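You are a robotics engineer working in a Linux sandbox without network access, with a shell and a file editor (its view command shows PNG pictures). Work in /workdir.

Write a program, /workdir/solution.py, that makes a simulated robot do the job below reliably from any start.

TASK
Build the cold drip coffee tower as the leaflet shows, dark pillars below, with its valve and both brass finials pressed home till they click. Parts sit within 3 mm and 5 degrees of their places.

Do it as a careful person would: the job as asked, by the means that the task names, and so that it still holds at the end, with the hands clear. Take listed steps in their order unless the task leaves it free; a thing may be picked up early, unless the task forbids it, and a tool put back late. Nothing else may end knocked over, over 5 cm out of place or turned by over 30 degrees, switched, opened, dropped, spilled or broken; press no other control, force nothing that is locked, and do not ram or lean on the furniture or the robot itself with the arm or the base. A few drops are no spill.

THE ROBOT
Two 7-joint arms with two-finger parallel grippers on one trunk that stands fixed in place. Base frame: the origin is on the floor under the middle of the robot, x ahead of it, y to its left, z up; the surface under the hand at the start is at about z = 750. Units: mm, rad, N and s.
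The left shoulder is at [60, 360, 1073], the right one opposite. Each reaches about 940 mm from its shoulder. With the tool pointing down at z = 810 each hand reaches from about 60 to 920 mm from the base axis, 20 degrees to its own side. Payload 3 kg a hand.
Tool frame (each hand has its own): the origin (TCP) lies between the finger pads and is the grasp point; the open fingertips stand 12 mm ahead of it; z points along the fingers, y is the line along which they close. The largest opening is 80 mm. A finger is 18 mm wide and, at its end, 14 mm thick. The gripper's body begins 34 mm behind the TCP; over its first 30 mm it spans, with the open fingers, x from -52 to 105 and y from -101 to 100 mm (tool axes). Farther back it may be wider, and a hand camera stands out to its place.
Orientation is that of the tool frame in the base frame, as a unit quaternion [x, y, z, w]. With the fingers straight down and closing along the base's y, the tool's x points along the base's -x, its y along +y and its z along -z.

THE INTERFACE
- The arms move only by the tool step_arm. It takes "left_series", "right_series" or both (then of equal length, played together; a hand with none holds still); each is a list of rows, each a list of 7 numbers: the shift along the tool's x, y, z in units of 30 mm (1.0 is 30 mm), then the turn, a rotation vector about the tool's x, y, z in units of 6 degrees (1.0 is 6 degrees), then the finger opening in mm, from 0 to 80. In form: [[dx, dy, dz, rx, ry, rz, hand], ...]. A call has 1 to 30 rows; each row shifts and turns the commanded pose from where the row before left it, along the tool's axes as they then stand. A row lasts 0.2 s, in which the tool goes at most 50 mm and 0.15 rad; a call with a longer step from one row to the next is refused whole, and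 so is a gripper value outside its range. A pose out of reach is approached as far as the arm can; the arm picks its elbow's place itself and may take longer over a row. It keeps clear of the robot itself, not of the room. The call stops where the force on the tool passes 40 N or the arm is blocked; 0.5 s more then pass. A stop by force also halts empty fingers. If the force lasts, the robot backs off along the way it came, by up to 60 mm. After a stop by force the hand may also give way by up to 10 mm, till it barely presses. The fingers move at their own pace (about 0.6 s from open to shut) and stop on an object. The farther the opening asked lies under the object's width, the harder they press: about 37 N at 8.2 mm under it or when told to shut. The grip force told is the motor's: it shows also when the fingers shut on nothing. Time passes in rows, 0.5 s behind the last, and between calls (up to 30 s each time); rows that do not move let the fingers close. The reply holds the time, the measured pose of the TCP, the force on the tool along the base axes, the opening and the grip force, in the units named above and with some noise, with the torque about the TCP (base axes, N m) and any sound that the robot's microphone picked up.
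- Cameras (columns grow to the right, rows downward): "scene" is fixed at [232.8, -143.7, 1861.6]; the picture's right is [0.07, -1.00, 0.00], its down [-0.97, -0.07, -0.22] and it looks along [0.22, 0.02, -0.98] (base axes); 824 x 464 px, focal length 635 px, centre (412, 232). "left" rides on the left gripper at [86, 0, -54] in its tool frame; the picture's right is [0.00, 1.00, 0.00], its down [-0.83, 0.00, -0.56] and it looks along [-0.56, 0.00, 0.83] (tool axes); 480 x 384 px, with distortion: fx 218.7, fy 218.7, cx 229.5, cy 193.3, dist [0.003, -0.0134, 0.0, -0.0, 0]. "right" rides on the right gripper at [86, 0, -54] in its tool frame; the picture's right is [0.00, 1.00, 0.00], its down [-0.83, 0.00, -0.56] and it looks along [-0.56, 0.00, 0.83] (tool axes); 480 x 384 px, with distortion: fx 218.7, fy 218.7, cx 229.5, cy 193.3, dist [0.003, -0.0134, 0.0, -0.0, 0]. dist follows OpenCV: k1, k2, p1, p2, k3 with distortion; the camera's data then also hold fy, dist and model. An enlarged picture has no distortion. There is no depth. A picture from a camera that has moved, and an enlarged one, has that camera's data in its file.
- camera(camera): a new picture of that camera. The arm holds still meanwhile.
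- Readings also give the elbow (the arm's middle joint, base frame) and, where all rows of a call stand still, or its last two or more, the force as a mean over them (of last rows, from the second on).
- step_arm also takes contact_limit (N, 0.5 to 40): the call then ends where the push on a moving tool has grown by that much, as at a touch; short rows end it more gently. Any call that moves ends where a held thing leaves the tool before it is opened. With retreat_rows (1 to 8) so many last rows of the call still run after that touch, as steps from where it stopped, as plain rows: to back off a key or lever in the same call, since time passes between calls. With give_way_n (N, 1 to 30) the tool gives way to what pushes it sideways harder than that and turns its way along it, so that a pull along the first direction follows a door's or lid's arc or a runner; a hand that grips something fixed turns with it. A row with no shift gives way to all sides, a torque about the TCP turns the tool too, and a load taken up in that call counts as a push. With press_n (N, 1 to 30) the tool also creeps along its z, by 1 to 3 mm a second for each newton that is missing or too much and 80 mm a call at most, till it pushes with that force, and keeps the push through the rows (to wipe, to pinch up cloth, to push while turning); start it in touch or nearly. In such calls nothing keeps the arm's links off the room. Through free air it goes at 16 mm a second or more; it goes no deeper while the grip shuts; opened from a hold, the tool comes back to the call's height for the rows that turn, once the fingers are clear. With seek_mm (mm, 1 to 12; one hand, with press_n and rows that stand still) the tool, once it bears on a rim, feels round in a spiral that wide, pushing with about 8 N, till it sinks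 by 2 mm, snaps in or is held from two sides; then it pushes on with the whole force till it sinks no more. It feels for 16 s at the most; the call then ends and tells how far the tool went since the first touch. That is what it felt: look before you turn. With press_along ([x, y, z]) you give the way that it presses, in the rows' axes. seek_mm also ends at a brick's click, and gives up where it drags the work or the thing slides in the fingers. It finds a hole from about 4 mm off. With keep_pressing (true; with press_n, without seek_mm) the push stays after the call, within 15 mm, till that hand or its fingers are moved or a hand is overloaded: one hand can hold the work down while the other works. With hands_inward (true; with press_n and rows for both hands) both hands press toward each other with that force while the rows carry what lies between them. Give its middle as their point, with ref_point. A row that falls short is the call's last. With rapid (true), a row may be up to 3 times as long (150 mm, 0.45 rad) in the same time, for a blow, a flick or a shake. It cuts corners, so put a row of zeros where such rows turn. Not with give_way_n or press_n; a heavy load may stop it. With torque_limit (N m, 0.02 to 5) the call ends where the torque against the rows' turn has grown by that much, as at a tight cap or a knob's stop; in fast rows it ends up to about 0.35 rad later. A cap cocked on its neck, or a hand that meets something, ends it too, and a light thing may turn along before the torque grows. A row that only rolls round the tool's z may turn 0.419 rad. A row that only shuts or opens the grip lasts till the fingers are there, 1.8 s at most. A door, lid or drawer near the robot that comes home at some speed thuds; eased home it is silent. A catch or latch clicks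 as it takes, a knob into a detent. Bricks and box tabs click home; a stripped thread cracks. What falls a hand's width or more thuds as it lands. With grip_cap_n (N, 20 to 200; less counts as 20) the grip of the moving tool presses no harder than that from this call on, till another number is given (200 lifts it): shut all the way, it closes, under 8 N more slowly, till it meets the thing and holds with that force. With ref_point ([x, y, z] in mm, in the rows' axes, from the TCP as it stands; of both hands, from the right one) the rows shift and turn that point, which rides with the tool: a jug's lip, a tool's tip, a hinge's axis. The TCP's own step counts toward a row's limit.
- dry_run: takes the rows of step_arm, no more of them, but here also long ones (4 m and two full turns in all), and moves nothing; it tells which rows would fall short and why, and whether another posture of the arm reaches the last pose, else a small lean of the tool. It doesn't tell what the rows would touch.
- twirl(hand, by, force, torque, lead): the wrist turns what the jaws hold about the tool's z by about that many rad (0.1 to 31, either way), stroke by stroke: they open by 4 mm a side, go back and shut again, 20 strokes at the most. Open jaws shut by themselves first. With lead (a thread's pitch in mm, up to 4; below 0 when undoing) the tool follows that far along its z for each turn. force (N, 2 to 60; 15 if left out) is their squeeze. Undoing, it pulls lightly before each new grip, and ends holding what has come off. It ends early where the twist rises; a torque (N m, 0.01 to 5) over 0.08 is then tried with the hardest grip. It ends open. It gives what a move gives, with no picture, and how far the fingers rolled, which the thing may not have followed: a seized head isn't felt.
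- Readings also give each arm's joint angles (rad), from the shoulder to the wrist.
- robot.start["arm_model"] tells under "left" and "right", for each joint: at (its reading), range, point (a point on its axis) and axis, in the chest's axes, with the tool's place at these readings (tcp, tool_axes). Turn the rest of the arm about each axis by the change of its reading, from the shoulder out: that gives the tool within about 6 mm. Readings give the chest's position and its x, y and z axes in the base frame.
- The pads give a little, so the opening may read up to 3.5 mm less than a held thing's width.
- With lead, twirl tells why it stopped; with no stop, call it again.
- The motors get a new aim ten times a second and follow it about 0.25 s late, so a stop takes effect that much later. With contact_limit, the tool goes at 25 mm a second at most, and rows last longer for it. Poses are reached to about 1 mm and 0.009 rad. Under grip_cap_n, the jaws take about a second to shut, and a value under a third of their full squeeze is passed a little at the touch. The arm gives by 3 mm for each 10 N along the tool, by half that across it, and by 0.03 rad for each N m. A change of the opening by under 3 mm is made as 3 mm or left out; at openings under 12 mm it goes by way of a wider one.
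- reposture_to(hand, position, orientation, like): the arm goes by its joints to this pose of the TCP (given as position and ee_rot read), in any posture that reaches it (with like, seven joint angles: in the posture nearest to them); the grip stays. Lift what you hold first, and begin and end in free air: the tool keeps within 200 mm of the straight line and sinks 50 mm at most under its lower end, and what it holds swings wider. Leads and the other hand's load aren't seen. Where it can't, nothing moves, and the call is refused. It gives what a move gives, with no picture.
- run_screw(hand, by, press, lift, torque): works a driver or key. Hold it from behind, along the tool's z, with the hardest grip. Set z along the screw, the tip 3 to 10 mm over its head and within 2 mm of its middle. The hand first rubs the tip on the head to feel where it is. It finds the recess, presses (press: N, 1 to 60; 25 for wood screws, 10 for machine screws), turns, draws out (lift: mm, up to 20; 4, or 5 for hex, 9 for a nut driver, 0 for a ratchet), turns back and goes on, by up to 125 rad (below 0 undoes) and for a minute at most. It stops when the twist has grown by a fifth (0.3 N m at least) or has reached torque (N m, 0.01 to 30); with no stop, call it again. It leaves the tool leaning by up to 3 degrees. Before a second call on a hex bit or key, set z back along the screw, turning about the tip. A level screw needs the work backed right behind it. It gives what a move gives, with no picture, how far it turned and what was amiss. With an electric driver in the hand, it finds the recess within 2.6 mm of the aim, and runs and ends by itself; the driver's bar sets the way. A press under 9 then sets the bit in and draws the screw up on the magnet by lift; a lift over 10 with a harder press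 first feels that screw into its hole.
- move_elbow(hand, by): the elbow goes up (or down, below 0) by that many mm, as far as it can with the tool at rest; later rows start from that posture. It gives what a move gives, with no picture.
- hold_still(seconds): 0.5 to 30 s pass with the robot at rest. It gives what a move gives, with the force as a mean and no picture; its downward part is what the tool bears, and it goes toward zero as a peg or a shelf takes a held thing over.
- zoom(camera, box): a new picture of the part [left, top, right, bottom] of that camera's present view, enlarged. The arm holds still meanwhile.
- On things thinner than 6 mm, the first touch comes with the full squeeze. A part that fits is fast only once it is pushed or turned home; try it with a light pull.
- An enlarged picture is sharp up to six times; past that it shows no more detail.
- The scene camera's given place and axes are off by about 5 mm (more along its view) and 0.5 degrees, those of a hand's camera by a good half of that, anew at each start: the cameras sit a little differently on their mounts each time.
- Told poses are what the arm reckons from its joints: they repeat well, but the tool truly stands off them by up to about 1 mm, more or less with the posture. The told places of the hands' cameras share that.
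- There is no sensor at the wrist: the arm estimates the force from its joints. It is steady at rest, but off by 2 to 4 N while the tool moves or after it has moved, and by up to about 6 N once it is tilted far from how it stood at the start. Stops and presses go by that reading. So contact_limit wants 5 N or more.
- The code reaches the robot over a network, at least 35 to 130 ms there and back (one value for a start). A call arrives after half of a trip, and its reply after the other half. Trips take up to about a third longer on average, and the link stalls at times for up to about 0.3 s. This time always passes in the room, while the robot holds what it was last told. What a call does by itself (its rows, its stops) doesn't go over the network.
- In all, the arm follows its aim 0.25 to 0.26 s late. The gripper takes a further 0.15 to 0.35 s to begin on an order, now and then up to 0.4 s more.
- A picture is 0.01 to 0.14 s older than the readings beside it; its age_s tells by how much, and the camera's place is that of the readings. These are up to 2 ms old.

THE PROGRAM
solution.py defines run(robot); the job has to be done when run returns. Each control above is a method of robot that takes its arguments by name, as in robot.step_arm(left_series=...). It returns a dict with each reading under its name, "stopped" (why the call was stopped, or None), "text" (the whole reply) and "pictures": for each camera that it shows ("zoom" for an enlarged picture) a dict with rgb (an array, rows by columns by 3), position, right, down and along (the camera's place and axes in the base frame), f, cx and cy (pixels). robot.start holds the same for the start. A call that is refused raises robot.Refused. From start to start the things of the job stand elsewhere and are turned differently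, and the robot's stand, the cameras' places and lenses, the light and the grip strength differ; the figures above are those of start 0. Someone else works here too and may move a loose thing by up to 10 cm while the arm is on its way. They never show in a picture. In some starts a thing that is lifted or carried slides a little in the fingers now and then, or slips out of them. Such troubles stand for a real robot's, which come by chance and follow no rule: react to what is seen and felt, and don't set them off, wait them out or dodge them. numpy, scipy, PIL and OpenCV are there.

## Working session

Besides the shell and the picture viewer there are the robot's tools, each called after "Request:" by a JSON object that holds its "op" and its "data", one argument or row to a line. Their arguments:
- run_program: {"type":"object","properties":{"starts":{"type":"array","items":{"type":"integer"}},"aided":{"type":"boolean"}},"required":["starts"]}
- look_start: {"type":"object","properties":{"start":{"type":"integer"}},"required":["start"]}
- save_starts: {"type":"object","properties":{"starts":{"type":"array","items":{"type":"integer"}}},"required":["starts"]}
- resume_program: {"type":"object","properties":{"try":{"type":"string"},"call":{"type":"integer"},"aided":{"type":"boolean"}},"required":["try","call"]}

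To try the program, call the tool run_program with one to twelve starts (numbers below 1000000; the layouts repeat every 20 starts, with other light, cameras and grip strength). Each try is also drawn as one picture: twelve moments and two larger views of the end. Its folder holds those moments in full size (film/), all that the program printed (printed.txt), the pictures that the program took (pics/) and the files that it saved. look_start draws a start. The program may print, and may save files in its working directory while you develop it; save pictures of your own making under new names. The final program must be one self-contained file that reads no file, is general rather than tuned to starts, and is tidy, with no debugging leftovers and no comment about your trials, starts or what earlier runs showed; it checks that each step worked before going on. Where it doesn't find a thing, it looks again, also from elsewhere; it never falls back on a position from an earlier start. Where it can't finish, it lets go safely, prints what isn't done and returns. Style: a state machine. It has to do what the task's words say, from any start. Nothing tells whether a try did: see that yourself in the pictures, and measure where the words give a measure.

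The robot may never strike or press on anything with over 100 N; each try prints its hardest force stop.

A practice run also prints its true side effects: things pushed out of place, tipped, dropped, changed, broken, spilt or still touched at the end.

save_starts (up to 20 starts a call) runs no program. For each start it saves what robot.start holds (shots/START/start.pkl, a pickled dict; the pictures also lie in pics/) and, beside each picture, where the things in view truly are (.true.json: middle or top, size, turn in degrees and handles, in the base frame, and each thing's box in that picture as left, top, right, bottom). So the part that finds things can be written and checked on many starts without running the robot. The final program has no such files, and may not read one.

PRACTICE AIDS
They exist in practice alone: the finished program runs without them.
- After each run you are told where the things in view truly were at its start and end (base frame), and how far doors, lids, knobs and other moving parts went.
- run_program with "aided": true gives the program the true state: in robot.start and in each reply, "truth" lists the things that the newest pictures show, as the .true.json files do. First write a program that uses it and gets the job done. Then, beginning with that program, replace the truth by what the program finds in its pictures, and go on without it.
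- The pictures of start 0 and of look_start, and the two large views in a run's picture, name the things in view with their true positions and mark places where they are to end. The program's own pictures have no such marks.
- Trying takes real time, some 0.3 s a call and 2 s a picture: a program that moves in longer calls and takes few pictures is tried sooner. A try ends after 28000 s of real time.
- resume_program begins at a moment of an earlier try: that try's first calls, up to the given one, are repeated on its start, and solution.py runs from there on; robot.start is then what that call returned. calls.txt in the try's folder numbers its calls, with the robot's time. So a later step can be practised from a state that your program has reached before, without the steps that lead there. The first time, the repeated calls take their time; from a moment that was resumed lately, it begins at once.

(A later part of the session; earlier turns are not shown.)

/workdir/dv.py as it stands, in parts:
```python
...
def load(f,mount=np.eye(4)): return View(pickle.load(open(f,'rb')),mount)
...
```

```bash
cd /workdir && cat p_vis.py && cat xlib.py && cat dv.py && cat t3.py
```

```text
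# --------------------------------------------------------------------------
# Seeing: the outlines of the kit's shapes are matched to the edges in pictures
# --------------------------------------------------------------------------

class View:
    """A picture with the frame of the camera that took it."""

    def __init__(self, picture, mount):
        left, _, right = np.linalg.svd(np.stack([picture[k] for k in ("right", "down", "along")], 1))
        self.told = frame(picture["position"], left @ right)
        self.remount(mount)
        self.f = picture["f"]
        self.centre = np.array([picture["cx"], picture["cy"]]) - 0.5
        self.rgb = cv2.GaussianBlur(picture["rgb"].astype(np.float32), (0, 0), 0.8)
        self.size = np.array(self.rgb.shape[1::-1])
        red, green, blue = np.moveaxis(self.rgb, 2, 0)
        self.tones = np.dstack([red + green + blue + 45, 3.5 * (green - blue), 3.5 * (red - green)])

    def remount(self, mount):
        self.pose = self.told @ mount
        self.eye = self.pose[:3, 3]

    def local(self, points):
        return (points - self.eye) @ self.pose[:3, :3]

    def project(self, points):
        local = self.local(points)
        return local[..., :2] / np.maximum(local[..., 2:], 1) * self.f + self.centre

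    def shows(self, pixels, margin=3):
        return np.all((pixels >= margin) & (pixels <= self.size - 1 - margin), -1)

    def grain(self, point):
        """The width of a pixel at this point."""
        return max(self.local(point)[2], 20) / self.f

    def across(self, points, tangents):
        """Where edges lie in the picture, and the directions square to them."""
        pixels = self.project(points)
        return pixels, unit(self.project(points + 0.1 * tangents) - pixels)[:, ::-1] * [1, -1]

    def find_edges(self, points, tangents, reach):
        """For each model edge: how far off (mm) the picture's edge is, its strength, and the way it lies."""
        pixels, normals = self.across(points, tangents)
        local = self.local(points)
        ways = np.column_stack([normals, -np.sum(normals * local[:, :2], 1) / local[:, 2]]) @ self.pose[:3, :3].T
        grain = local[:, 2] / self.f
        span = int(np.clip(reach / np.median(grain), 2, 40)) + 3
        steps = np.arange(-span, span + 1)
        lines = pixels[:, None] + steps[:, None] * normals[:, None]
        along = 1.5 * normals[:, None, ::-1] * [1, -1]
        tones = sum(cv2.remap(self.tones, (lines + k * along).astype(np.float32), None, cv2.INTER_LINEAR,
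                              borderMode=cv2.BORDER_REPLICATE) for k in (-1, 0, 1)) / 3
        slope = np.linalg.norm(tones[:, 2:] - tones[:, :-2], axis=2)
        before, here, after = slope[:, :-2], slope[:, 1:-1], slope[:, 2:]
        contrast = here / tones[:, 2:-2, 0]
        near = np.exp(-0.5 * (steps[2:-2] / (0.7 * (span - 2))) ** 2)
        merit = np.where((here >= before) & (here > after), np.sqrt(contrast) * near, 0)
        best = np.arange(len(points)), merit.argmax(1)
        bend = np.minimum(before[best] - 2 * here[best] + after[best], -1e-9)
        offset = steps[2:-2][best[1]] + np.clip(0.5 * (before[best] - after[best]) / bend, -0.5, 0.5)
        strength = np.where(merit[best] > 0, contrast[best], 0)
        return offset * grain, np.clip((strength - 0.02) / 0.06, 0, 1), ways


def edge_matches(view, shape, pose, reach, others=()):
    """Points of the outline, the ways square to it, the offsets to the picture's edges, weights, and the fit."""
    grain = view.grain(pose[:3, 3])
    points, tangents, _, weights, _ = shape.outline(pose, view.eye, max(0.8, 5 * grain), others)
    shown = view.shows(view.project(points), 5)
    if shown.sum() < 12:
        return np.zeros((0, 3)), np.zeros((0, 3)), np.zeros(0), np.zeros(0), 0.0
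    points, tangents, weights = points[shown], tangents[shown], weights[shown]
    offsets, strength, ways = view.find_edges(points, tangents, reach)
    close = strength / (1 + (offsets / (0.25 + grain)) ** 4)
    trust = weights * strength / (1 + (offsets / (0.35 * reach + 0.5 * grain)) ** 2)
    return points, ways, offsets, trust, float(np.average(close, weights=weights))


def settle(views, shape, pose, slack, others=(), reaches=(2.5, 1.5, 1.0, 0.6, 0.6), prior=None, axes=np.eye(3)):
    """Moves a shape till its outline lies on the pictures' edges; returns its pose and how well it fits (0..1).

    slack tells how far it may be from the prior pose: three shifts (mm) and three turns (rad) along the axes."""
    prior = pose if prior is None else prior
    both = np.kron(np.eye(2), axes)
    stiffness = both @ np.diag(1 / np.maximum(slack, 1e-4) ** 2) @ both.T
    fit = 0.0
    for reach in reaches:
        strayed = np.r_[pose[:3, 3] - prior[:3, 3], turn_of(pose @ inverse(prior))]
        matrix, pull, fits = stiffness.copy(), -stiffness @ strayed, []
        for view in views:
            points, ways, offsets, trust, fit = edge_matches(view, shape, pose, reach, others)
            rows = np.hstack([ways, np.cross(points - pose[:3, 3], ways)])
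            matrix += 4 * rows.T @ (rows * trust[:, None])
            pull += 4 * rows.T @ (trust * offsets)
            fits.append(fit)
        step, fit = np.linalg.solve(matrix, pull), float(np.mean(fits))
        pose = frame(pose[:3, 3] + step[:3], frame(turn=step[3:])[:3, :3] @ pose[:3, :3])
    return pose, fit


def edge_maps(view, blur):
    """How clearly an edge of each of eight directions passes by each pixel."""
    tones = cv2.GaussianBlur(view.tones, (0, 0), 0.7)
    dx, dy = (cv2.Sobel(tones, cv2.CV_32F, k, 1 - k) / (4 * tones[..., :1]) for k in (1, 0))
    xx, xy, yy = np.sum(dx * dx, 2), np.sum(dx * dy, 2), np.sum(dy * dy, 2)
    power = np.sqrt(xx + yy)
    angle = 0.5 * np.arctan2(2 * xy, xx - yy)
    clear = np.clip((power - 0.02) / 0.08, 0, 1) * (power / (cv2.dilate(power, np.ones((3, 3))) + 1e-6)) ** 4
    size = 2 * int(round(blur)) + 1
    spread = cv2.getStructuringElement(cv2.MORPH_ELLIPSE, (size, size))
    maps = []
    for k in range(8):
        aligned = clear * np.cos(angle - k * np.pi / 8) ** 8
        maps.append(cv2.GaussianBlur(cv2.dilate(aligned.astype(np.float32), spread), (0, 0), 0.3 + 0.5 * blur))
    maps = np.array(maps)
    return maps - 0.7 * cv2.GaussianBlur(maps.mean(0), (0, 0), 3 + 2 * blur)


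def sweep(view, maps, shape, pose, shifts, others=(), most=160):
    """How well the shape's outline meets edges when it is moved by each of the shifts."""
    step = max(2.0, 4 * view.grain(pose[:3, 3]))
    points, tangents, _, weights, _ = shape.outline(pose, view.eye, step, others)
    if len(points) < 8:
        return np.zeros(len(shifts))
    keep = np.linspace(0, len(points) - 1, min(most, len(points))).astype(int)
    points, weights = points[keep], weights[keep]
    normals = view.across(points, tangents[keep])[1]
    bins = np.round(np.arctan2(normals[:, 1], normals[:, 0]) * 8 / np.pi).astype(int) % 8
    pixels = view.project(points + shifts[:, None])
    shown = view.shows(pixels)
    columns, rows = np.moveaxis(np.clip(pixels + 0.5, 0, view.size - 1).astype(int), 2, 0)
    return (maps[bins, rows, columns] * shown) @ weights / np.maximum(shown @ weights, 0.7 * weights.sum())


def grid(reach, step, axes=np.eye(3)[:2]):
    """Shifts within a square, along two axes."""
    ticks = np.arange(-np.floor(reach / step), np.floor(reach / step) + 1) * step
    return np.stack(np.meshgrid(ticks, ticks), -1).reshape(-1, 2) @ axes


def calibrate(views, shape, pose, mount, height_slack=0.5):
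    """Finds how the camera truly sits on its mount, from pictures of a shape that stands on the table."""
    level = pose[2, 3]
    stiffness = 1 / np.array([50, 50, height_slack, 0.003, 0.003, 1, 4, 4, 4, 0.01, 0.01, 0.01]) ** 2
    for reach in (1.5, 1.0, 0.6, 0.6):
        strayed = np.r_[0, 0, pose[2, 3] - level, np.cross(UP, pose[:3, 2])[:2], 0, mount[:3, 3], turn_of(mount)]
        matrix, pull = np.diag(stiffness), -stiffness * strayed
        for view in views:
            view.remount(mount)
            start = pose
            if reach > 1:
                start = match(view, shape, pose, 6, [9, 9, 9, 0.01, 0.01, 0.03])[0]
            points, ways, offsets, trust, _ = edge_matches(view, shape, start, reach)
            offsets = offsets + np.sum(ways * (points - carry(pose @ inverse(start), points)), 1)
            own = ways @ view.pose[:3, :3]
            rows = np.hstack([ways, np.cross(points - pose[:3, 3], ways), -own, -np.cross(view.local(points), own)])
            matrix += rows.T @ (rows * trust[:, None])
            pull += rows.T @ (trust * offsets)
        step = np.linalg.solve(matrix, pull)
        pose = frame(pose[:3, 3] + step[:3], frame(turn=step[3:6])[:3, :3] @ pose[:3, :3])
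        mount = mount @ frame(step[6:9], step[9:])
    return pose, mount


def match(view, shape, pose, reach, slack, others=(), yaws=(0,)):
    """Finds a shape that stands within reach of a pose, at that height."""
    step = max(0.7, reach / 20, view.grain(pose[:3, 3]))
    maps = edge_maps(view, 0.6 * step / view.grain(pose[:3, 3]))
    shifts = grid(reach, step)
    poses = [pose @ frame(turn=UP * yaw) for yaw in yaws]
    scores = np.array([sweep(view, maps, shape, p, shifts, others) for p in poses])
    turn, shift = np.unravel_index(scores.argmax(), scores.shape)
    return settle([view], shape, shifted(poses[turn], shifts[shift]), slack, others)
import numpy as np, cv2, pickle
from scipy.spatial.transform import Rotation as Rot
DOWN=Rot.from_quat([0,1,0,0])
def ori(yaw=0,pitch=0,roll=0):
    return Rot.from_euler('z',yaw,degrees=True)*Rot.from_euler('y',pitch,degrees=True)*Rot.from_euler('x',roll,degrees=True)*DOWN
class X:
    def __init__(s,robot):
        s.r=robot; s.last=robot.start; s.w={h:min(80,robot.start[h+'_width']) for h in('left','right')}; s.n=0; s.truth=robot.start.get('truth')
    def pose(s,h): return np.array(s.last[h+'_position'],float),Rot.from_quat(s.last[h+'_ee_rot'])
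    def up(s,r):
        if 'left_position' in r: s.last=r
        if r.get('truth'): s.truth=r['truth']
        return r
    def rows(s,h,p,R=None,w=None,v=45,n=None):
        p0,R0=s.pose(h); p=np.array(p,float)
        if R is None:R=R0
        if w is not None: s.w[h]=w
        rv=(R0.inv()*R).as_rotvec()
        n=n or max(1,int(np.ceil(np.linalg.norm(p-p0)/v)),int(np.ceil(np.linalg.norm(rv)/0.14)))
        out=[];Rc=R0
        for i in range(n):
            out.append([*map(float,Rc.inv().apply((p-p0)/n)/30),*map(float,np.degrees(rv/n)/6),float(s.w[h])]); Rc=Rc*Rot.from_rotvec(rv/n)
        return out
    def move(s,h,p,R=None,w=None,v=45,n=None,**k):
        rows=s.rows(h,p,R,w,v,n)
        for i in range(0,len(rows),30):
            r=s.up(s.r.step_arm(**{h+'_series':rows[i:i+30]},**k))
            if r['stopped']: print('STOP',r['stopped']);break
        return r
    def grip(s,h,w,**k):
        s.w[h]=w
        return s.up(s.r.step_arm(**{h+'_series':[[0,0,0,0,0,0,w]]},**k))
    def save(s,name,pic,h=None):
        d=dict(pic); 
        if h in('left','right'): d['tcp']=s.last[h+'_position']; d['quat']=s.last[h+'_ee_rot']
        cv2.imwrite(name+'.png',pic['rgb'][...,::-1]); pickle.dump(d,open(name+'.pkl','wb'))
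    def cam(s,h,name):
        r=s.up(s.r.camera(camera=h)); s.save(name,r['pictures'][h],h); return r['pictures'][h]
    def zoom(s,h,box,name):
        r=s.up(s.r.zoom(camera=h,box=[int(b) for b in box])); s.save(name,r['pictures']['zoom'],h); return r['pictures']['zoom']
    def thing(s,name):
        T=s.truth['things'] if isinstance(s.truth,dict) else s.truth
        return [t for t in T if name in t['name']]
def proj(c,P):
    d=np.array(P,float)-c['position']; z=d@c['along']
    return np.stack([c['cx']+c['f']*(d@c['right'])/z,c['cy']+c['f']*(d@c['down'])/z],-1)
CAMP=np.array([86,0,-54.5])
def campose(x,h,c,R):
    return x.move(h,np.array(c,float)-R.apply(CAMP),R)
def zoomat(x,h,c,P,size,name):
    u,v=proj(c,P); d=(np.array(P)-c['position'])@c['along']; r=max(32,c['f']*size/d/2)
    b=np.array([u-r*1.25,v-r,u+r*1.25,v+r])
    if u<0 or v<0 or u>480 or v>384: print('out',name); return
    b[[0,2]]-=min(0,b[0])+max(0,b[2]-480); b[[1,3]]-=min(0,b[1])+max(0,b[3]-384)
    return x.zoom(h,b,name)
# dev helpers
import pickle,sys,glob,json
exec(open('/workdir/p_geo.py').read())
def camT(d): 
    M=np.stack([d['right'],d['down'],d['along']],1); u,_,vt=np.linalg.svd(M); return frame(d['position'],u@vt)
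def side(f,P,H,W,sc=8,D=None):
    """rectify onto the vertical plane through P facing the camera, with grid"""
    d=pickle.load(open(f,'rb')); T=camT(d)
    if D is not None: T=T@D
    P=np.array(P,float); a=P-T[:3,3]; a[2]=0; a=unit(a); r=np.cross(a,UP)
    xs=np.arange(-W,W,1/sc); zs=np.arange(H,-6,-1/sc)
    G=P+xs[None,:,None]*r+zs[:,None,None]*UP
    c=carry(inverse(T),G.reshape(-1,3)); uv=(c[:,:2]/c[:,2:]*d['f']+[d['cx']-.5,d['cy']-.5]).reshape(len(zs),len(xs),2).astype('f4')
    im=cv2.remap(d['rgb'][...,::-1].copy(),uv[...,0],uv[...,1],cv2.INTER_CUBIC)
    for z in range(0,int(H),5):
        y=int((H-z)*sc); 
        for x in range(-int(W)//5*5,int(W),5): cv2.circle(im,(int((x+W)*sc),y),1,(255,0,255) if x and z%10==0 or not x else (255,200,0),-1)
        if z%10==0: cv2.putText(im,str(z),(0,y),0,.4,(0,0,255))
    return im
def sheet(ims,out,cols):
    h=max(i.shape[0] for i in ims);w=max(i.shape[1] for i in ims)
    W=np.zeros((h*((len(ims)+cols-1)//cols),w*cols,3),np.uint8)
    for k,im in enumerate(ims): W[k//cols*h:k//cols*h+im.shape[0],k%cols*w:k%cols*w+im.shape[1]]=im
    cv2.imwrite(out,W)
exec(open('/workdir/p_kit.py').read()); exec(open('/workdir/p_vis.py').read())
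def load(f,mount=np.eye(4)): return View(pickle.load(open(f,'rb')),mount)
def draw(view,shape,pose,others=(),sc=1,im=None,txt=''):
    if im is None: im=cv2.resize(view.rgb.astype('u1')[...,::-1].copy(),None,fx=sc,fy=sc,interpolation=cv2.INTER_CUBIC)
    p,t,_,w,_=shape.outline(pose,view.eye,max(.8,5*view.grain(pose[:3,3])),others)
    for (u,v),k in zip((view.project(p)+.5)*sc-.5,w):
        if -9<u<3000 and -9<v<3000: cv2.circle(im,(int(u*16),int(v*16)),12,(0,255,0) if k>.9 else (255,0,255),-1,cv2.LINE_AA,4)
    cv2.putText(im,txt,(3,14),0,.5,(0,0,255),1)
    return im
def stand(x,y,z,yaw=0): return frame((x,y,z),UP*np.radians(yaw))
from scipy.spatial import cKDTree
def dimfit(build,dims,groups,mounts,fitmount=False,iters=(1.5,1.0,.7,.5,.5),sig=1.5,perview=0.25,zs=.3):
    """groups: list of dict(pose,views=[(view,hand)],others); dims: dict"""
    names=list(dims); d0=np.array([dims[n] for n in names],float); d=d0.copy(); hands=list(mounts)
    nv=sum(len(g['views']) for g in groups)
    for g in groups: g['z0']=g['pose'][2,3]; g['off']=[np.zeros(3) for v in g['views']]
    for reach in iters:
        N=len(d)+6*len(hands)+6*len(groups)+3*nv; A=np.zeros((N,N)); b=np.zeros(N)
        sh=build(**dict(zip(names,d))); shs=[build(**dict(zip(names,d+.05*e))) for e in np.eye(len(d))]
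        k=len(d)+6*len(hands)+6*len(groups); fits=[]
        def prior(i,s,val): A[i,i]+=1/s**2; b[i]-=val/s**2
        for i in range(len(d)): prior(i,sig,d[i]-d0[i])
        for hi,h in enumerate(hands):
            m=np.r_[mounts[h][:3,3],turn_of(mounts[h])]
            for j in range(6): prior(len(d)+6*hi+j,*(((4,.01)[j//3],m[j]) if fitmount else (1e-5,0)))
        for gi,g in enumerate(groups):
            o=len(d)+6*len(hands)+6*gi; t=np.cross(UP,g['pose'][:3,2]); ts=g.get('ts',.002)
            for j,(s,v) in enumerate(((50,0),(50,0),(g.get('zs',zs),g['pose'][2,3]-g['z0']),(ts,t[0]),(ts,t[1]),(.5,0))): prior(o+j,s,v)
            for vi,(v,h) in enumerate(g['views']):
                v.remount(mounts[h]); pose=shifted(g['pose'],g['off'][vi]); oth=g.get('others',())
                P,W,off,tr,f=edge_matches(v,sh,pose,reach,oth); fits.append(f)
                J=np.zeros((len(P),N)); 
                if len(P):
                  tt=np.cross(W,unit(P-v.eye))
                  for i,s2 in enumerate(shs):
                    Q=s2.outline(pose,v.eye,max(.8,5*v.grain(pose[:3,3])),oth)[0]
                    dist,ix=cKDTree(Q).query(P); dd=np.sum((Q[ix]-P)*W,1)/.05
                    J[:,i]=np.where((dist<1.5)&(abs(dd)<1.6),dd,0)
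                own=W@v.pose[:3,:3]; hi=hands.index(h)
                J[:,len(d)+6*hi:len(d)+6*hi+6]=np.hstack([-own,-np.cross(v.local(P),own)])
                J[:,o:o+6]=np.hstack([W,np.cross(P-pose[:3,3],W)]); J[:,k:k+3]=W
                A+=4*J.T@(J*tr[:,None]); b+=4*J.T@(tr*off)
                for j in range(3): prior(k+j,perview,g['off'][vi][j])
                k+=3
        s=np.linalg.solve(A,b); d+=s[:len(d)]; sd=np.sqrt(np.diag(np.linalg.inv(A)))
        for hi,h in enumerate(hands): q=s[len(d)+6*hi:][:6]; mounts[h]=mounts[h]@frame(q[:3],q[3:])
        k=len(d)+6*len(hands)+6*len(groups)
        for gi,g in enumerate(groups):
            q=s[len(d)+6*len(hands)+6*gi:][:6]; g['pose']=frame(g['pose'][:3,3]+q[:3],frame(turn=q[3:])[:3,:3]@g['pose'][:3,:3])
            for vi in range(len(g['views'])): g['off'][vi]+=s[k:k+3]; k+=3
    print(' '.join(f'{n}={x:.2f}({e:.2f})' for n,x,e in zip(names,d,sd)),'| fit',np.round(fits,2))
    for g in groups: print('  pose',g['pose'][:3,3].round(2),'yaw %.2f tilt %.2f'%(np.degrees(yaw_of(g['pose'])),tilt_of(g['pose'])),'off rms',np.std(g['off'],0).round(2))
    return build(**dict(zip(names,d)))
from dv import *
from scipy.optimize import least_squares
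st=pickle.load(open('shots/15/start.pkl','rb'))
class Chain:
    def __init__(s,m):
        s.at=np.array(m['at']);s.rng=np.array(m['range']);s.pt=np.array(m['point'])+[0,0,1073];s.ax=unit(np.array(m['axis']))
        s.tool=frame(np.array(m['tcp'])+[0,0,1073],np.array(m['tool_axes']).T)
    def fk(s,q):
        T=np.eye(4);P=[];A=[]
        Rs=Rotation.from_rotvec(s.ax*(q-s.at)[:,None]).as_matrix()
        for R,p,a in zip(Rs,s.pt,s.ax):
            P.append(carry(T,p));A.append(T[:3,:3]@a); T=T@frame(p-R@p,R)
        return T@s.tool,np.array(P),np.array(A)
def down(x,y,z,yaw=0): return frame((x,y,z),UP*np.radians(yaw))@frame(turn=(0,np.pi,0))
if __name__=='__main__':
  c=Chain(st['arm_model']['left']); rng=np.random.default_rng(0)
  for P in ((296,423),(315,259),(361,389)):
   for z in (770,870,1000):
    G=down(*P,z); S=c.pt[0]; b=np.arctan2(S[1]-P[1],S[0]-P[0]); out=[]
    for dl in range(-165,166,15):
        W=np.array([P[0]+88*np.cos(b+np.radians(dl)),P[1]+88*np.sin(b+np.radians(dl)),z+207])
        def res(q):
            T,p,a=c.fk(q); return np.r_[T[:3,3]-G[:3,3],200*turn_of(T@inverse(G)),p[4]-W]
        best=None
        for k in range(8):
            q0=np.array([rng.uniform(-1.5,1.5),-.6,rng.uniform(-1.5,1.5),2.6,np.clip(np.radians(dl)*rng.choice([-1,1]),-2.7,2.7),1,0.])
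            r=least_squares(res,q0,bounds=(c.rng[:,0]-[0,0,0,0,0,0,9],c.rng[:,1]+[0,0,0,0,0,0,9]),max_nfev=40)
            if r.cost<2:
                e=c.fk(r.x)[1][3]; m=np.minimum(r.x-c.rng[:,0],c.rng[:,1]-r.x)[:6].min()
                if e[2]>1050 and(best is None or m>best[0]): best=(m,r.x,e)
        if best and dl%30==0 or best and abs(dl) in(75,105): print(P,z,dl,'m %.2f'%best[0],best[1].round(2),best[2].round())
```

View /workdir/start0/pics/000_scene.png

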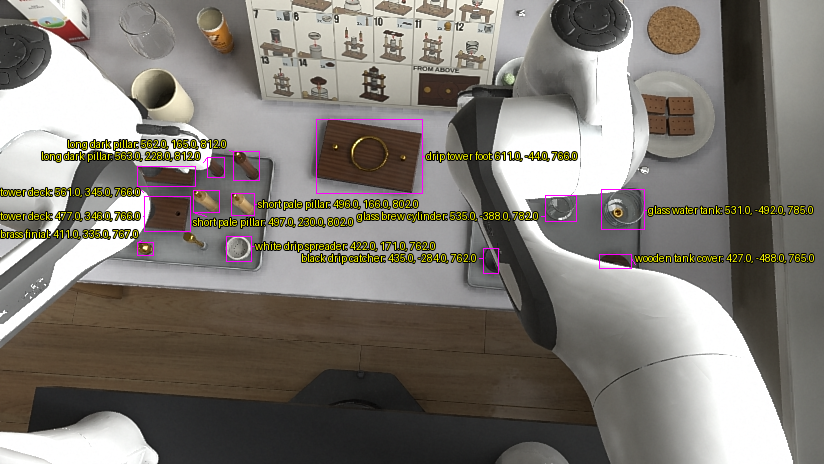

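```bash
cd /workdir && cat tab.py && python tab.py && python -c "
import pickle
st=pickle.load(open('shots/15/start.pkl','rb'))
print(st.keys())
import pprint; pprint.pprint(st['arm_model'],width=200)
"; cat solution.py | tail -30
```

```text
import json,pickle,numpy as np
for s in range(20):
    d=pickle.load(open(f'shots/{s}/start.pkl','rb'))
    T=json.load(open(f'shots/{s}/pics/000_scene.true.json'))['things']
    print(s,d['left_position'],d['right_position'],d['chest position'],[round(float(d['pictures'][c]['f'])) for c in ('scene','left','right')], len(T))
    print('   ',' '.join('%s(%d,%d,%d|%d)'%(t['name'].split()[-1][:4],*t['centre'],t['yaw']) for t in T))
    if s<3: print([ (t['name'],t['size']) for t in T])
0 [473.1, 214.9, 1079.8] [540.8, -283.0, 1080.7] [-0.2, -0.0, 1073.0] [635, 219, 219] 16
    foot(611,-44,766|-96) deck(561,345,766|-91) deck(477,346,766|-91) pill(563,228,812|-91) pill(562,165,812|-91) pill(497,230,802|-91) pill(496,166,802|-91) spre(422,171,762|-91) cara(539,-288,786|-92) catc(435,-284,762|-92) cyli(535,-388,782|-92) filt(431,-384,778|-92) tank(531,-492,785|-92) cove(427,-488,765|-92) fini(412,397,767|-91) fini(411,335,767|-91)
[('drip tower foot', [176.0, 112.0, 32.0]), ('tower deck', [152.0, 57.0, 10.0]), ('tower deck', [152.0, 57.0, 10.0]), ('long dark pillar', [22.0, 22.0, 116.0]), ('long dark pillar', [22.0, 22.0, 116.0]), ('short pale pillar', [22.0, 22.0, 96.0]), ('short pale pillar', [22.0, 22.0, 96.0]), ('white drip spreader', [42.0, 42.0, 16.0]), ('glass carafe', [58.0, 58.0, 64.0]), ('black drip catcher', [50.0, 50.0, 16.0]), ('glass brew cylinder', [50.0, 50.0, 56.0]), ('steel coffee filter', [42.0, 42.0, 49.0]), ('glass water tank', [62.0, 62.0, 62.0]), ('wooden tank cover', [62.0, 62.0, 23.0]), ('brass finial', [21.0, 21.0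, 27.0]), ('brass finial', [21.0, 21.0, 27.0])]
1 [540.7, 182.2, 1084.2] [539.7, -272.3, 1024.6] [-0.2, 0.0, 1073.0] [637, 219, 219] 16
    foot(511,-105,766|-98) deck(463,278,766|-90) deck(379,278,766|-90) pill(467,162,812|-90) pill(467,98,812|-90) pill(401,162,802|-90) pill(401,98,802|-90) spre(327,102,762|-90) cara(432,-284,786|-87) catc(328,-289,762|-87) cyli(437,-383,782|-87) filt(333,-389,778|-87) tank(442,-487,785|-87) cove(338,-492,765|-87) fini(313,328,767|-90) fini(313,266,767|-90)
[('drip tower foot', [176.0, 112.0, 32.0]), ('tower deck', [152.0, 57.0, 10.0]), ('tower deck', [152.0, 57.0, 10.0]), ('long dark pillar', [22.0, 22.0, 116.0]), ('long dark pillar', [22.0, 22.0, 116.0]), ('short pale pillar', [22.0, 22.0, 96.0]), ('short pale pillar', [22.0, 22.0, 96.0]), ('white drip spreader', [42.0, 42.0, 16.0]), ('glass carafe', [58.0, 58.0, 64.0]), ('black drip catcher', [50.0, 50.0, 16.0]), ('glass brew cylinder', [50.0, 50.0, 56.0]), ('steel coffee filter', [42.0, 42.0, 49.0]), ('glass water tank', [62.0, 62.0, 62.0]), ('wooden tank cover', [62.0, 62.0, 23.0]), ('brass finial', [21.0, 21.0, 27.0]), ('brass finial', [21.0, 21.0, 27.0])]
2 [473.2, 237.5, 1069.4] [660.5, -227.8, 993.0] [0.1, -0.1, 1073.0] [637, 219, 219] 16
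    foot(649,-49,766|2) deck(599,406,766|-89) deck(515,404,766|-89) pill(606,290,812|-89) pill(607,226,812|-89) pill(540,288,802|-89) pill(541,224,802|-89) spre(467,227,762|-89) cara(590,-199,786|-88) catc(486,-202,762|-88) cyli(593,-299,782|-88) filt(489,-302,778|-88) tank(595,-403,785|-88) cove(491,-406,765|-88) fini(448,452,767|-89) fini(449,390,767|-89)
[('drip tower foot', [176.0, 112.0, 32.0]), ('tower deck', [152.0, 57.0, 10.0]), ('tower deck', [152.0, 57.0, 10.0]), ('long dark pillar', [22.0, 22.0, 116.0]), ('long dark pillar', [22.0, 22.0, 116.0]), ('short pale pillar', [22.0, 22.0, 96.0]), ('short pale pillar', [22.0, 22.0, 96.0]), ('white drip spreader', [42.0, 42.0, 16.0]), ('glass carafe', [58.0, 58.0, 64.0]), ('black drip catcher', [50.0, 50.0, 16.0]), ('glass brew cylinder', [50.0, 50.0, 56.0]), ('steel coffee filter', [42.0, 42.0, 49.0]), ('glass water tank', [62.0, 62.0, 62.0]), ('wooden tank cover', [62.0, 62.0, 23.0]), ('brass finial', [21.0, 21.0, 27.0]), ('brass finial', [21.0, 21.0, 27.0])]
3 [536.8, 253.5, 1049.8] [582.9, -344.8, 1055.2] [-0.0, 0.1, 1073.0] [637, 219, 219] 16
    foot(500,-45,766|-90) deck(456,304,766|-89) deck(372,303,766|-89) pill(461,188,812|-89) pill(462,124,812|-89) pill(395,188,802|-89) pill(396,124,802|-89) spre(322,127,762|-89) cara(440,-236,786|-92) catc(336,-232,762|-92) cyli(436,-336,782|-92) filt(332,-332,778|-92) tank(433,-440,785|-92) cove(329,-436,765|-92) fini(305,353,767|-89) fini(306,291,767|-89)
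4 [504.7, 118.6, 1076.0] [570.6, -337.2, 1016.9] [0.0, 0.1, 1073.0] [469, 219, 219] 16
    foot(500,-95,766|-90) deck(453,280,766|-91) deck(369,282,766|-91) pill(455,164,812|-91) pill(453,100,812|-91) pill(389,165,802|-91) pill(387,101,802|-91) spre(313,107,762|-91) cara(440,-251,786|-90) catc(336,-251,762|-90) cyli(440,-351,782|-90) filt(336,-351,778|-90) tank(440,-455,785|-90) cove(336,-455,765|-90) fini(304,333,767|-91) fini(303,271,767|-91)
5 [499.6, 240.1, 1014.1] [592.7, -282.7, 997.6] [0.1, 0.0, 1073.0] [632, 219, 219] 16
    foot(663,0,766|-87) deck(594,371,766|-91) deck(510,372,766|-91) pill(596,255,812|-91) pill(594,191,812|-91) pill(530,256,802|-91) pill(528,192,802|-91) spre(454,197,762|-91) cara(576,-211,786|-89) catc(472,-214,762|-89) cyli(578,-311,782|-89) filt(474,-314,778|-89) tank(580,-415,785|-89) cove(476,-418,765|-89) fini(445,424,767|-91) fini(444,362,767|-91)
6 [554.8, 173.9, 1082.1] [620.8, -270.4, 1024.6] [0.1, 0.0, 1073.1] [603, 219, 219] 16
    foot(602,-66,766|-73) deck(554,335,766|-90) deck(470,335,766|-90) pill(559,219,812|-90) pill(559,155,812|-90) pill(493,219,802|-90) pill(493,155,802|-90) spre(419,158,762|-90) cara(541,-266,786|-92) catc(437,-263,762|-92) cyli(538,-366,782|-92) filt(434,-363,778|-92) tank(535,-470,785|-92) cove(431,-467,765|-92) fini(404,384,767|-90) fini(404,322,767|-90)
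7 [473.6, 283.6, 1076.2] [644.7, -210.6, 1088.6] [0.1, -0.1, 1073.3] [516, 219, 219] 16
    foot(600,55,766|-90) deck(551,410,766|-88) deck(467,407,766|-88) pill(559,295,812|-88) pill(562,231,812|-88) pill(493,292,802|-88) pill(496,228,802|-88) spre(422,229,762|-88) cara(542,-153,786|-93) catc(438,-147,762|-93) cyli(536,-253,782|-93) filt(432,-247,778|-93) tank(530,-357,785|-93) cove(426,-351,765|-93) fini(399,455,767|-88) fini(402,393,767|-88)
8 [579.6, 271.6, 1028.6] [551.6, -250.1, 1014.9] [-0.2, 0.0, 1072.9] [637, 219, 219] 16
    foot(506,-2,766|-112) deck(463,378,766|-90) deck(379,378,766|-90) pill(467,262,812|-90) pill(467,198,812|-90) pill(401,262,802|-90) pill(401,198,802|-90) spre(327,202,762|-90) cara(434,-239,786|-92) catc(330,-236,762|-92) cyli(431,-339,782|-92) filt(327,-336,778|-92) tank(428,-443,785|-92) cove(324,-440,765|-92) fini(313,428,767|-90) fini(313,366,767|-90)
9 [645.6, 234.3, 995.9] [553.9, -277.7, 1058.5] [-0.0, -0.1, 1073.0] [540, 219, 219] 16
    foot(612,-51,766|-81) deck(547,313,766|-87) deck(463,309,766|-87) pill(556,197,812|-87) pill(559,133,812|-87) pill(490,194,802|-87) pill(493,130,802|-87) spre(419,131,762|-87) cara(537,-242,786|-92) catc(433,-238,762|-92) cyli(534,-342,782|-92) filt(430,-338,778|-92) tank(530,-446,785|-92) cove(426,-442,765|-92) fini(395,356,767|-87) fini(397,294,767|-87)
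10 [481.8, 229.7, 1064.9] [522.8, -159.1, 1097.7] [0.1, 0.1, 1072.9] [637, 219, 219] 16
    foot(658,-1,766|-95) deck(606,368,766|-91) deck(522,369,766|-91) pill(608,252,812|-91) pill(607,188,812|-91) pill(542,253,802|-91) pill(541,189,802|-91) spre(467,194,762|-91) cara(575,-241,786|-88) catc(471,-246,762|-88) cyli(579,-341,782|-88) filt(475,-346,778|-88) tank(583,-445,785|-88) cove(479,-450,765|-88) fini(456,420,767|-91) fini(455,358,767|-91)
11 [547.5, 415.7, 1017.6] [612.5, -23.4, 1063.2] [-0.1, -0.1, 1072.9] [633, 219, 219] 16
    foot(506,96,766|-89) deck(463,478,766|-90) deck(379,478,766|-90) pill(467,362,812|-90) pill(467,298,812|-90) pill(401,362,802|-90) pill(401,298,802|-90) spre(327,302,762|-90) cara(436,-85,786|-90) catc(332,-86,762|-90) cyli(437,-185,782|-90) filt(333,-186,778|-90) tank(437,-289,785|-90) cove(333,-290,765|-90) fini(313,528,767|-90) fini(313,466,767|-90)
12 [580.6, 275.7, 1099.7] [624.9, -301.9, 1091.1] [-0.1, 0.1, 1073.0] [637, 219, 219] 16
    foot(711,-49,766|-104) deck(644,325,766|-87) deck(560,320,766|-87) pill(654,209,812|-87) pill(658,145,812|-87) pill(588,205,802|-87) pill(592,142,802|-87) spre(518,141,762|-87) cara(635,-235,786|-91) catc(531,-233,762|-91) cyli(634,-335,782|-91) filt(530,-333,778|-91) tank(632,-439,785|-91) cove(528,-437,765|-91) fini(491,366,767|-87) fini(495,304,767|-87)
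13 [519.0, 229.7, 1007.7] [582.2, -278.8, 1070.8] [0.2, 0.0, 1072.9] [564, 219, 219] 16
    foot(550,5,766|-90) deck(506,341,766|-94) deck(422,346,766|-94) pill(503,225,812|-94) pill(499,161,812|-94) pill(437,229,802|-94) pill(433,165,802|-94) spre(359,174,762|-94) cara(497,-200,786|-90) catc(393,-200,762|-90) cyli(497,-300,782|-90) filt(393,-300,778|-90) tank(497,-404,785|-90) cove(393,-404,765|-90) fini(359,400,767|-94) fini(355,338,767|-94)
14 [616.3, 261.3, 1088.3] [483.9, -192.2, 1077.3] [-0.1, 0.0, 1072.9] [637, 219, 219] 16
    foot(645,4,766|-93) deck(596,351,766|-86) deck(512,346,766|-86) pill(608,236,812|-86) pill(612,172,812|-86) pill(542,231,802|-86) pill(546,167,802|-86) spre(472,167,762|-86) cara(585,-200,786|-91) catc(481,-197,762|-91) cyli(583,-300,782|-91) filt(479,-297,778|-91) tank(580,-404,785|-91) cove(476,-401,765|-91) fini(443,391,767|-86) fini(447,329,767|-86)
15 [487.9, 317.2, 1077.8] [592.6, -123.8, 1048.6] [0.0, -0.1, 1073.0] [637, 219, 219] 16
    foot(500,55,766|-90) deck(445,439,766|-88) deck(361,437,766|-88) pill(453,324,812|-88) pill(455,260,812|-88) pill(387,322,802|-88) pill(389,258,802|-88) spre(315,259,762|-88) cara(435,-125,786|-90) catc(331,-126,762|-90) cyli(435,-225,782|-90) filt(331,-226,778|-90) tank(436,-329,785|-90) cove(332,-330,765|-90) fini(294,485,767|-88) fini(296,423,767|-88)
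16 [547.7, 350.2, 1082.4] [644.8, -249.6, 1005.5] [-0.1, 0.0, 1073.1] [637, 219, 219] 16
    foot(550,5,766|-90) deck(507,413,766|-92) deck(423,416,766|-92) pill(506,297,812|-92) pill(504,233,812|-92) pill(440,300,802|-92) pill(438,236,802|-92) spre(364,242,762|-92) cara(489,-235,786|-91) catc(385,-233,762|-91) cyli(487,-335,782|-91) filt(383,-333,778|-91) tank(485,-439,785|-91) cove(381,-436,765|-91) fini(358,469,767|-92) fini(356,407,767|-92)
17 [539.5, 410.0, 1029.0] [570.3, -134.1, 1051.5] [-0.0, -0.0, 1073.1] [637, 219, 219] 16
    foot(508,49,766|-108) deck(463,428,766|-90) deck(379,428,766|-90) pill(467,312,812|-90) pill(467,248,812|-90) pill(401,312,802|-90) pill(401,248,802|-90) spre(327,252,762|-90) cara(432,-142,786|-91) catc(328,-139,762|-91) cyli(429,-242,782|-91) filt(325,-239,778|-91) tank(426,-346,785|-91) cove(322,-343,765|-91) fini(313,478,767|-90) fini(313,416,767|-90)
18 [505.9, 408.3, 1008.1] [407.0, -49.6, 1052.3] [0.1, -0.1, 1072.9] [558, 219, 219] 16
    foot(601,100,766|-96) deck(550,480,766|-92) deck(466,483,766|-92) pill(550,364,812|-92) pill(548,300,812|-92) pill(484,366,802|-92) pill(482,302,802|-92) spre(408,309,762|-92) cara(529,-81,786|-90) catc(425,-80,762|-90) cyli(528,-181,782|-90) filt(424,-180,778|-90) tank(527,-285,785|-90) cove(423,-284,765|-90) fini(402,535,767|-92) fini(400,473,767|-92)
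19 [664.1, 161.7, 1083.2] [469.0, -300.1, 1043.5] [0.2, 0.0, 1073.0] [493, 219, 219] 16
    foot(496,-99,766|-86) deck(463,278,766|-90) deck(379,278,766|-90) pill(467,162,812|-90) pill(467,98,812|-90) pill(401,162,802|-90) pill(401,98,802|-90) spre(327,102,762|-90) cara(444,-263,786|-89) catc(340,-264,762|-89) cyli(445,-362,782|-89) filt(341,-364,778|-89) tank(446,-466,785|-89) cove(342,-468,765|-89) fini(313,328,767|-90) fini(313,266,767|-90)
dict_keys(['stopped', 'text', 't', 'left_position', 'left_ee_rot', 'left_force', 'left_ft_torque', 'left_width', 'left_grasp_force', 'left_joint angles', 'left_elbow', 'right_position', 'right_ee_rot', 'right_force', 'right_ft_torque', 'right_width', 'right_grasp_force', 'right_joint angles', 'right_elbow', 'chest position', 'chest axes', 'pictures', 'arm_model'])
{'left': {'at': [0.04416, -0.36111, 0.05131, 2.43491, 0.02077, 1.06727, 0.08221],
          'axis': [[0.0, 0.0, -1.0], [0.0442, 0.999, 0.0], [0.353, -0.0156, -0.9355], [0.0921, 0.9956, 0.0181], [-0.873, 0.072, 0.4823], [0.0821, 0.9966, -0.0001], [-0.0002, 0.0001, 1.0]],
          'point': [[60.0, 360.0, 0.0], [60.0, 360.0, 0.0], [-51.5, 364.9, 295.6], [25.3, 357.3, 324.7], [400.0, 324.7, 211.8], [400.0, 324.7, 211.8], [487.7, 317.5, 104.8]],
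          'range': [[-2.86234, 2.86234], [-1.72788, 1.72788], [-2.86234, 2.86234], [0.10472, 3.03687], [-2.86234, 2.86234], [-0.57596, 3.12414], [-3.64774, 2.07694]],
          'slides': [False, False, False, False, False, False, False],
          'tcp': [487.8, 317.4, 4.8],
          'tool_axes': [[-1.0, -0.0001, -0.0002], [-0.0001, 1.0, -0.0001], [0.0002, -0.0001, -1.0]]},
 'right': {'at': [0.32515, 0.12462, 0.09564, 1.97117, -0.01361, 1.04667, 0.42691],
           'axis': [[0.0, 0.0, 1.0], [-0.3195, 0.9476, 0.0], [0.1178, 0.0397, 0.9922], [-0.4079, 0.913, 0.0119], [0.7879, 0.3585, -0.5006], [-0.4142, 0.9102, 0.0001], [-0.0003, -0.0001, -1.0]],
           'point': [[60.0, -360.0, 0.0], [60.0, -360.0, 0.0], [97.2, -347.5, 313.5], [171.9, -313.9, 303.3], [512.5, -160.2, 182.5], [512.5, -160.2, 182.5], [592.6, -123.8, 75.5]],
           'range': [[-2.86234, 2.86234], [-1.72788, 1.72788], [-2.86234, 2.86234], [0.10472, 3.03687], [-2.86234, 2.86234], [-0.57596, 3.12414], [-3.64774, 2.07694]],
           'slides': [False, False, False, False, False, False, False],
           'tcp': [592.6, -123.8, -24.5],
           'tool_axes': [[-1.0, 0.0, 0.0003], [0.0, 1.0, -0.0001], [-0.0003, -0.0001, -1.0]]}}
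    if u<0 or v<0 or u>480 or v>384: print('out',name); return
    b[[0,2]]-=min(0,b[0])+max(0,b[2]-480); b[[1,3]]-=min(0,b[1])+max(0,b[3]-384)
    return x.zoom(h,b,name)
def run(robot):
    x=X(robot)
    T=robot.start['truth']
    g=lambda n,i=0: np.array([t for t in T if n in t['name']][i]['centre'],float)
    def go(h,P,yaw=0,tag=''):
        R=ori(yaw); r=x.move(h,P,R,v=30); p,Rr=x.pose(h)
        print(tag,np.round(P),'e',(p-P).round(1),((Rr*R.inv()).as_rotvec()*1000).round(0),np.round(r[h+'_joint angles'],2),np.round(r[h+'_elbow']),r['left_force' if h=='left' else 'right_force'])
    F=g('foot')
    x.move('right',[450,-420,1100])
    if F[0]>700:
        for P in ([711,-49,1000],[711,-49,1080],[711,-49,1100],[711,-49,1120],[696,-109,960],[696,-109,1000],[696,-109,1020],[696,-109,1050]): go('left',np.array(P,float),-14)
        go('left',np.array([600,0,1050.]))
        rows=x.rows('left',[760,-150,1100],ori(0),n=3)
        r=robot.dry_run(left_series=rows); print(r['text'],[k for k in r])
        rows=x.rows('left',[650,0,1000],ori(0),n=3)
        r=robot.dry_run(left_series=rows); print(r['text'],[k for k in r])
    else:
        for n,i in (('finial',1),('spreader',0)):
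            P=g(n,i)
            go('left',np.array([F[0],F[1],1000]),tag='foot')
            for z in (1000,930,870,830,805,870,1000): go('left',np.array([P[0],P[1],z]),tag=n)
        go('left',np.array([F[0],F[1],1000]),tag='foot')
        go('left',np.array([450,500,1100.]))
        P=g('cover')
        go('right',np.array([F[0],F[1],1000]),tag='foot')
        for z in (1000,870,805,1000): go('right',np.array([P[0],P[1],z]),tag='cover')
        go('right',np.array([F[0],F[1],1000]),tag='foot')
```

```bash
cd /workdir && cat shots/15/pics/000_left.true.json | head -c 2500; ls shots/15/pics; ls runs runs/008*; cat runs/008*/printed.txt | head -60
```

```text
{"time_s": 0.0, "things": [{"name": "drip tower foot", "centre": [500.0, 55.0, 766.0], "size": [176.0, 112.0, 32.0], "yaw": -90.0, "tilt": 0, "foot_top_z": [750.0, 782.0], "box": [-6, 74, 131, 148]}, {"name": "tower deck", "centre": [445.0, 439.0, 766.0], "size": [152.0, 57.0, 10.0], "yaw": -88.0, "tilt": 0, "foot_top_z": [761.0, 771.0], "box": [257, 52, 370, 100]}, {"name": "tower deck", "centre": [361.0, 437.0, 766.0], "size": [152.0, 57.0, 10.0], "yaw": -88.0, "tilt": 0, "foot_top_z": [761.0, 771.0], "box": [260, -21, 390, 34]}, {"name": "long dark pillar", "centre": [453.0, 324.0, 812.0], "size": [22.0, 22.0, 116.0], "yaw": -88.0, "tilt": 0, "foot_top_z": [754.0, 870.0], "box": [223, 72, 241, 102]}, {"name": "long dark pillar", "centre": [455.0, 260.0, 812.0], "size": [22.0, 22.0, 116.0], "yaw": -88.0, "tilt": 0, "foot_top_z": [754.0, 870.0], "box": [169, 74, 197, 103]}, {"name": "short pale pillar", "centre": [387.0, 322.0, 802.0], "size": [22.0, 22.0, 96.0], "yaw": -88.0, "tilt": 0, "foot_top_z": [754.0, 850.0], "box": [220, 11, 240, 37]}, {"name": "short pale pillar", "centre": [389.0, 258.0, 802.0], "size":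 [22.0, 22.0, 96.0], "yaw": -88.0, "tilt": 0, "foot_top_z": [754.0, 850.0], "box": [162, 14, 192, 39]}, {"name": "white drip spreader", "centre": [315.0, 259.0, 762.0], "size": [42.0, 42.0, 16.0], "yaw": -88.0, "tilt": 0, "foot_top_z": [754.0, 770.0]}, {"name": "glass carafe", "centre": [435.0, -125.0, 786.0], "size": [58.0, 58.0, 64.0], "yaw": -90.0, "tilt": 0, "foot_top_z": [754.0, 818.0]}, {"name": "black drip catcher", "centre": [331.0, -126.0, 762.0], "size": [50.0, 50.0, 16.0], "yaw": -90.0, "tilt": 0, "foot_top_z": [754.0, 770.0]}, {"name": "glass brew cylinder", "centre": [435.0, -225.0, 782.0], "size": [50.0, 50.0, 56.0], "yaw": -90.0, "tilt": 0, "foot_top_z": [754.0, 810.0]}, {"name": "steel coffee filter", "centre": [331.0, -226.0, 778.0], "size": [42.0, 42.0, 49.0], "yaw": -90.0, "tilt": 0, "foot_top_z": [754.0, 803.0]}, {"name": "glass water tank", "centre": [436.0, -329.0, 785.0], "size": [62.0, 62.0, 62.0], "yaw": -90.0, "tilt": 0, "foot_top_z": [754.0, 816.0]}, {"name": "wooden tank cover", "centre": [332.0, -330.0, 765.0], "size": [62.0, 62.0, 23.0], "yaw": -90.0, "tilt": 0, "foot_top_z": [754.0, 777.0]}, {"name": "brass finial", "centre": [294.0, 485.0, 767.0], "size": [21.0, 21.0, 27.0], "yaw": -88.0, "tilt": 0, "foot_top_z": [754.0, 781.0]}, {"name": "brass finial", "centre": [296.0, 423.0, 767.0], "size": [21.0, 21.0, 27.0], 000_left.json
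000_left.png
000_left.true.json
000_right.json
000_right.png
000_right.true.json
000_scene.json
000_scene.png
000_scene.true.json
runs:
002_start1
003_start0
004_start12
005_start0
006_start10
007_start0
008_start12
008_start15

runs/008_start12:
calls.txt
film
film.png
pics
printed.txt
solution.py

runs/008_start15:
calls.txt
film
film.png
pics
printed.txt
solution.py
 [ 711.  -49. 1000.] e [ 0.   0.8 -0.1] [ 2. -0. -2.] [ 0.44  0.84  0.22  1.   -0.17  1.32  0.38] [ 314.  221. 1225.] [-0.8, 1.5, 0.9]
 [ 711.  -49. 1080.] e [-0.1 -0.4 -1. ] [ 0.  0. -2.] [ 0.47  0.88  0.21  0.72 -0.16  1.55  0.36] [ 315.  211. 1212.] [0.1, 0.2, 1.0]
 [ 711.  -49. 1100.] e [-0.3  0.   0.6] [-0. -2.  8.] [ 0.51  1.    0.18  0.44 -0.16  1.7   0.35] [ 323.  195. 1176.] [-1.0, 0.7, 1.7]
 [ 711.  -49. 1120.] e [ -0.5   0.3 -19.4] [-0. -2.  8.] [ 0.51  1.    0.18  0.44 -0.16  1.7   0.35] [ 323.  196. 1176.] [-1.0, 0.7, 1.8]
 [ 696. -109.  960.] e [-1.   0.  -0.1] [ 0.  0. -0.] [ 0.63  1.38  0.16  0.1  -0.16  1.66  0.4 ] [ 316.  159. 1052.] [-2.2, 2.1, 0.5]
 [ 696. -109. 1000.] e [0.2 0.4 0.5] [ 0.  0. -0.] [ 0.61  1.25  0.16  0.25 -0.15  1.65  0.4 ] [ 319.  163. 1097.] [-0.4, 0.2, -1.1]
 [ 696. -109. 1020.] e [ 0.4  0.3 -0.2] [ 0.  0. -0.] [ 0.59  1.11  0.16  0.45 -0.14  1.59  0.42] [ 318.  171. 1139.] [1.1, 0.1, 1.3]
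 [ 696. -109. 1050.] e [ -1.4   0.2 -23.7] [ 0.  2. -2.] [ 0.59  1.08  0.15  0.5  -0.13  1.57  0.42] [ 316.  173. 1151.] [-0.9, 1.9, 1.0]
 [ 600.    0. 1050.] e [ 0.2  1.1 -0.1] [-2. -2.  2.] [ 0.55  0.32  0.04  1.7  -0.01  1.12  0.6 ] [ 209.  264. 1347.] [-0.3, 1.7, 2.0]
left hand would fall short: row 2, 3 (row 2: the arm is stretched; short by 20.0 mm and 0.0 rad; no clear posture reaches the last pose from here) ['stopped', 'text', 'left hand would fall short', 'truth', 'pictures']
every row is in reach ['stopped', 'text', 'every row is in reach', 'truth', 'pictures']
foot [ 500.   55. 1000.] e [-0.3  0.2  0.1] [0. 0. 0.] [ 0.25  0.05  0.36  2.21 -0.02  0.89  0.62] [ 143.  309. 1385.] [-1.8, 0.2, 0.2]
finial [ 296.  423. 1000.] e [-0.1 -0.4 -0.8] [-6. -2. -2.] [ 0.22 -1.12 -0.55  3.03 -0.52  1.21  0.15] [-178.  456. 1275.] [0.1, -0.5, 0.9]
finial [296. 423. 930.] e [ 0.   1.1 28.2] [4. 0. 2.] [ 0.63 -1.48 -1.08  3.03 -1.07  1.54  0.54] [-148.  603. 1141.] [-1.2, 0.2, 0.7]
finial [296. 423. 870.] e [-0.6  0.  86.9] [6. 2. 2.] [ 0.64 -1.5  -1.09  3.03 -1.09  1.55  0.55] [-146.  606. 1135.] [-1.3, 0.1, 0.8]
finial [296. 423. 830.] e [-6.000e-01 -1.000e-01  1.269e+02] [6. 2. 2.] [ 0.64 -1.49 -1.09  3.03 -1.09  1.55  0.55] [-146.  606. 1135.] [-1.4, 0.1, 0.7]
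finial [296. 423. 805.] e [-6.000e-01 -1.000e-01  1.519e+02] [6. 2. 2.] [ 0.64 -1.49 -1.09  3.03 -1.09  1.55  0.55] [-146.  606. 1135.] [-1.4, 0.1, 0.9]
finial [296. 423. 870.] e [-0.6 -0.1 86.9] [6. 2. 2.] [ 0.64 -1.49 -1.09  3.03 -1.09  1.55  0.55] [-146.  606. 1135.] [-1.4, 0.1, 0.9]
finial [ 296.  423. 1000.] e [ 0.4  0.6 -0.3] [-4. -2.  2.] [ 0.65 -1.47 -0.92  2.97 -0.91  1.57  0.52] [-146.  600. 1153.] [0.2, -0.6, 1.4]
foot [ 500.   55. 1000.] e [-1.3 -1.  -0.8] [ 6.  0. -4.] [ 2.33 -0.46 -1.64  2.18 -0.56  1.01  1.  ] [ 221.  409. 1353.] [-1.3, 0.1, 2.3]
spreader [ 315.  259. 1000.] e [-0.2  0.6 -0.6] [-2. -2. -4.] [ 1.17 -1.16 -0.84  2.93 -0.78  1.3   1.01] [  13.  630. 1250.] [0.7, 0.5, 0.8]
spreader [315. 259. 930.] e [-1.  -0.5  0.5] [0. 8. 6.] [ 1.18 -1.01 -1.03  3.   -0.96  1.08  1.05] [  32.  613. 1278.] [-0.7, 0.7, 1.0]
spreader [315. 259. 870.] e [ 0.5 -0.6 36.3] [0. 6. 6.] [ 1.2  -0.92 -1.12  3.02 -1.03  0.98  1.07] [  47.  600. 1294.] [-0.4, -0.6, 1.3]
spreader [315. 259. 830.] e [ 0.4 -0.4 75.3] [-2.  6.  8.] [ 1.21 -0.92 -1.13  3.02 -1.04  0.98  1.08] [  48.  602. 1292.] [-1.1, 0.0, 1.1]
spreader [315. 259. 805.] e [  0.3  -0.5 100.3] [0. 6. 8.] [ 1.21 -0.92 -1.13  3.02 -1.04  0.98  1.08] [  48.  602. 1292.] [-1.0, -0.2, 1.1]
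spreader [315. 259. 870.] e [ 0.3 -0.5 35.3] [0. 6. 8.] [ 1.21 -0.92 -1.13  3.02 -1.04  0.98  1.08] [  48.  602. 1292.] [-1.0, -0.1, 1.3]
spreader [ 315.  259. 1000.] e [-0.7  0.5  0.7] [ 0. -6. -4.] [ 1.17 -1.16 -0.83  2.93 -0.78  1.31  1.01] [  12.  631. 1250.] [-1.1, -0.6, 0.4]
foot [ 500.   55. 1000.] e [ 0.7 -1.3 -0.2] [ 2. -2. -2.] [ 2.34 -0.42 -1.66  2.18 -0.51  0.99  0.97] [ 214.  400. 1358.] [-0.7, 0.1, 0.9]
 [ 450.  500. 1100.] e [-1.2  0.8 -1.8] [-6.  0. -4.] [ 1.01 -1.06 -1.03  2.37 -0.84  1.53  0.36] [ -16.  613. 1265.] [-0.2, -1.2, 1.3]
foot [ 500.   55. 1000.] e [-1.2 -0.2 -0.4] [-4.  2.  0.] [ 0.45  0.25  0.33  1.94 -0.1   0.96  0.83] [ 188. -269. 1359.] [0.4, -2.4, -0.3]
cover [ 332. -330. 1000.] e [ 0.4  0.1 -3. ] [ 8. -4.  4.] [ 0.17 -0.85 -0.07  2.99 -0.05  0.99  0.14] [-118. -396. 1344.] [2.2, 0.6, 0.1]
cover [ 332. -330.  870.] e [ 0.3 -1.4  0.5] [-6.  2. -6.] [-0.91 -1.17  1.45  2.99  1.38  1.19 -0.74] [ -52.  -83. 1205.] [0.7, -1.2, 1.0]
cover [ 332. -330.  805.] e [-0.4  0.8  0.5] [ 6. -2.  4.] [-1.06 -1.1   1.76  2.95  1.66  1.07 -0.85] [  -9.  -68. 1203.] [1.6, -0.2, 0.1]
cover [ 332. -330. 1000.] e [ 0.2  0.7 -0.3] [-4. -2.  2.] [-0.85 -1.34  0.96  2.9   0.93  1.48 -0.66] [ -85.  -92. 1190.] [-0.5, -0.4, -2.2]
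foot [ 500.   55. 1000.] e [ 1.8 -0.9 -0.6] [-2.  6. -2.] [-1.22 -1.22  1.5   1.84  1.21  1.55  0.07] [  37.  -55. 1188.] [-1.1, -1.9, 1.9]
```

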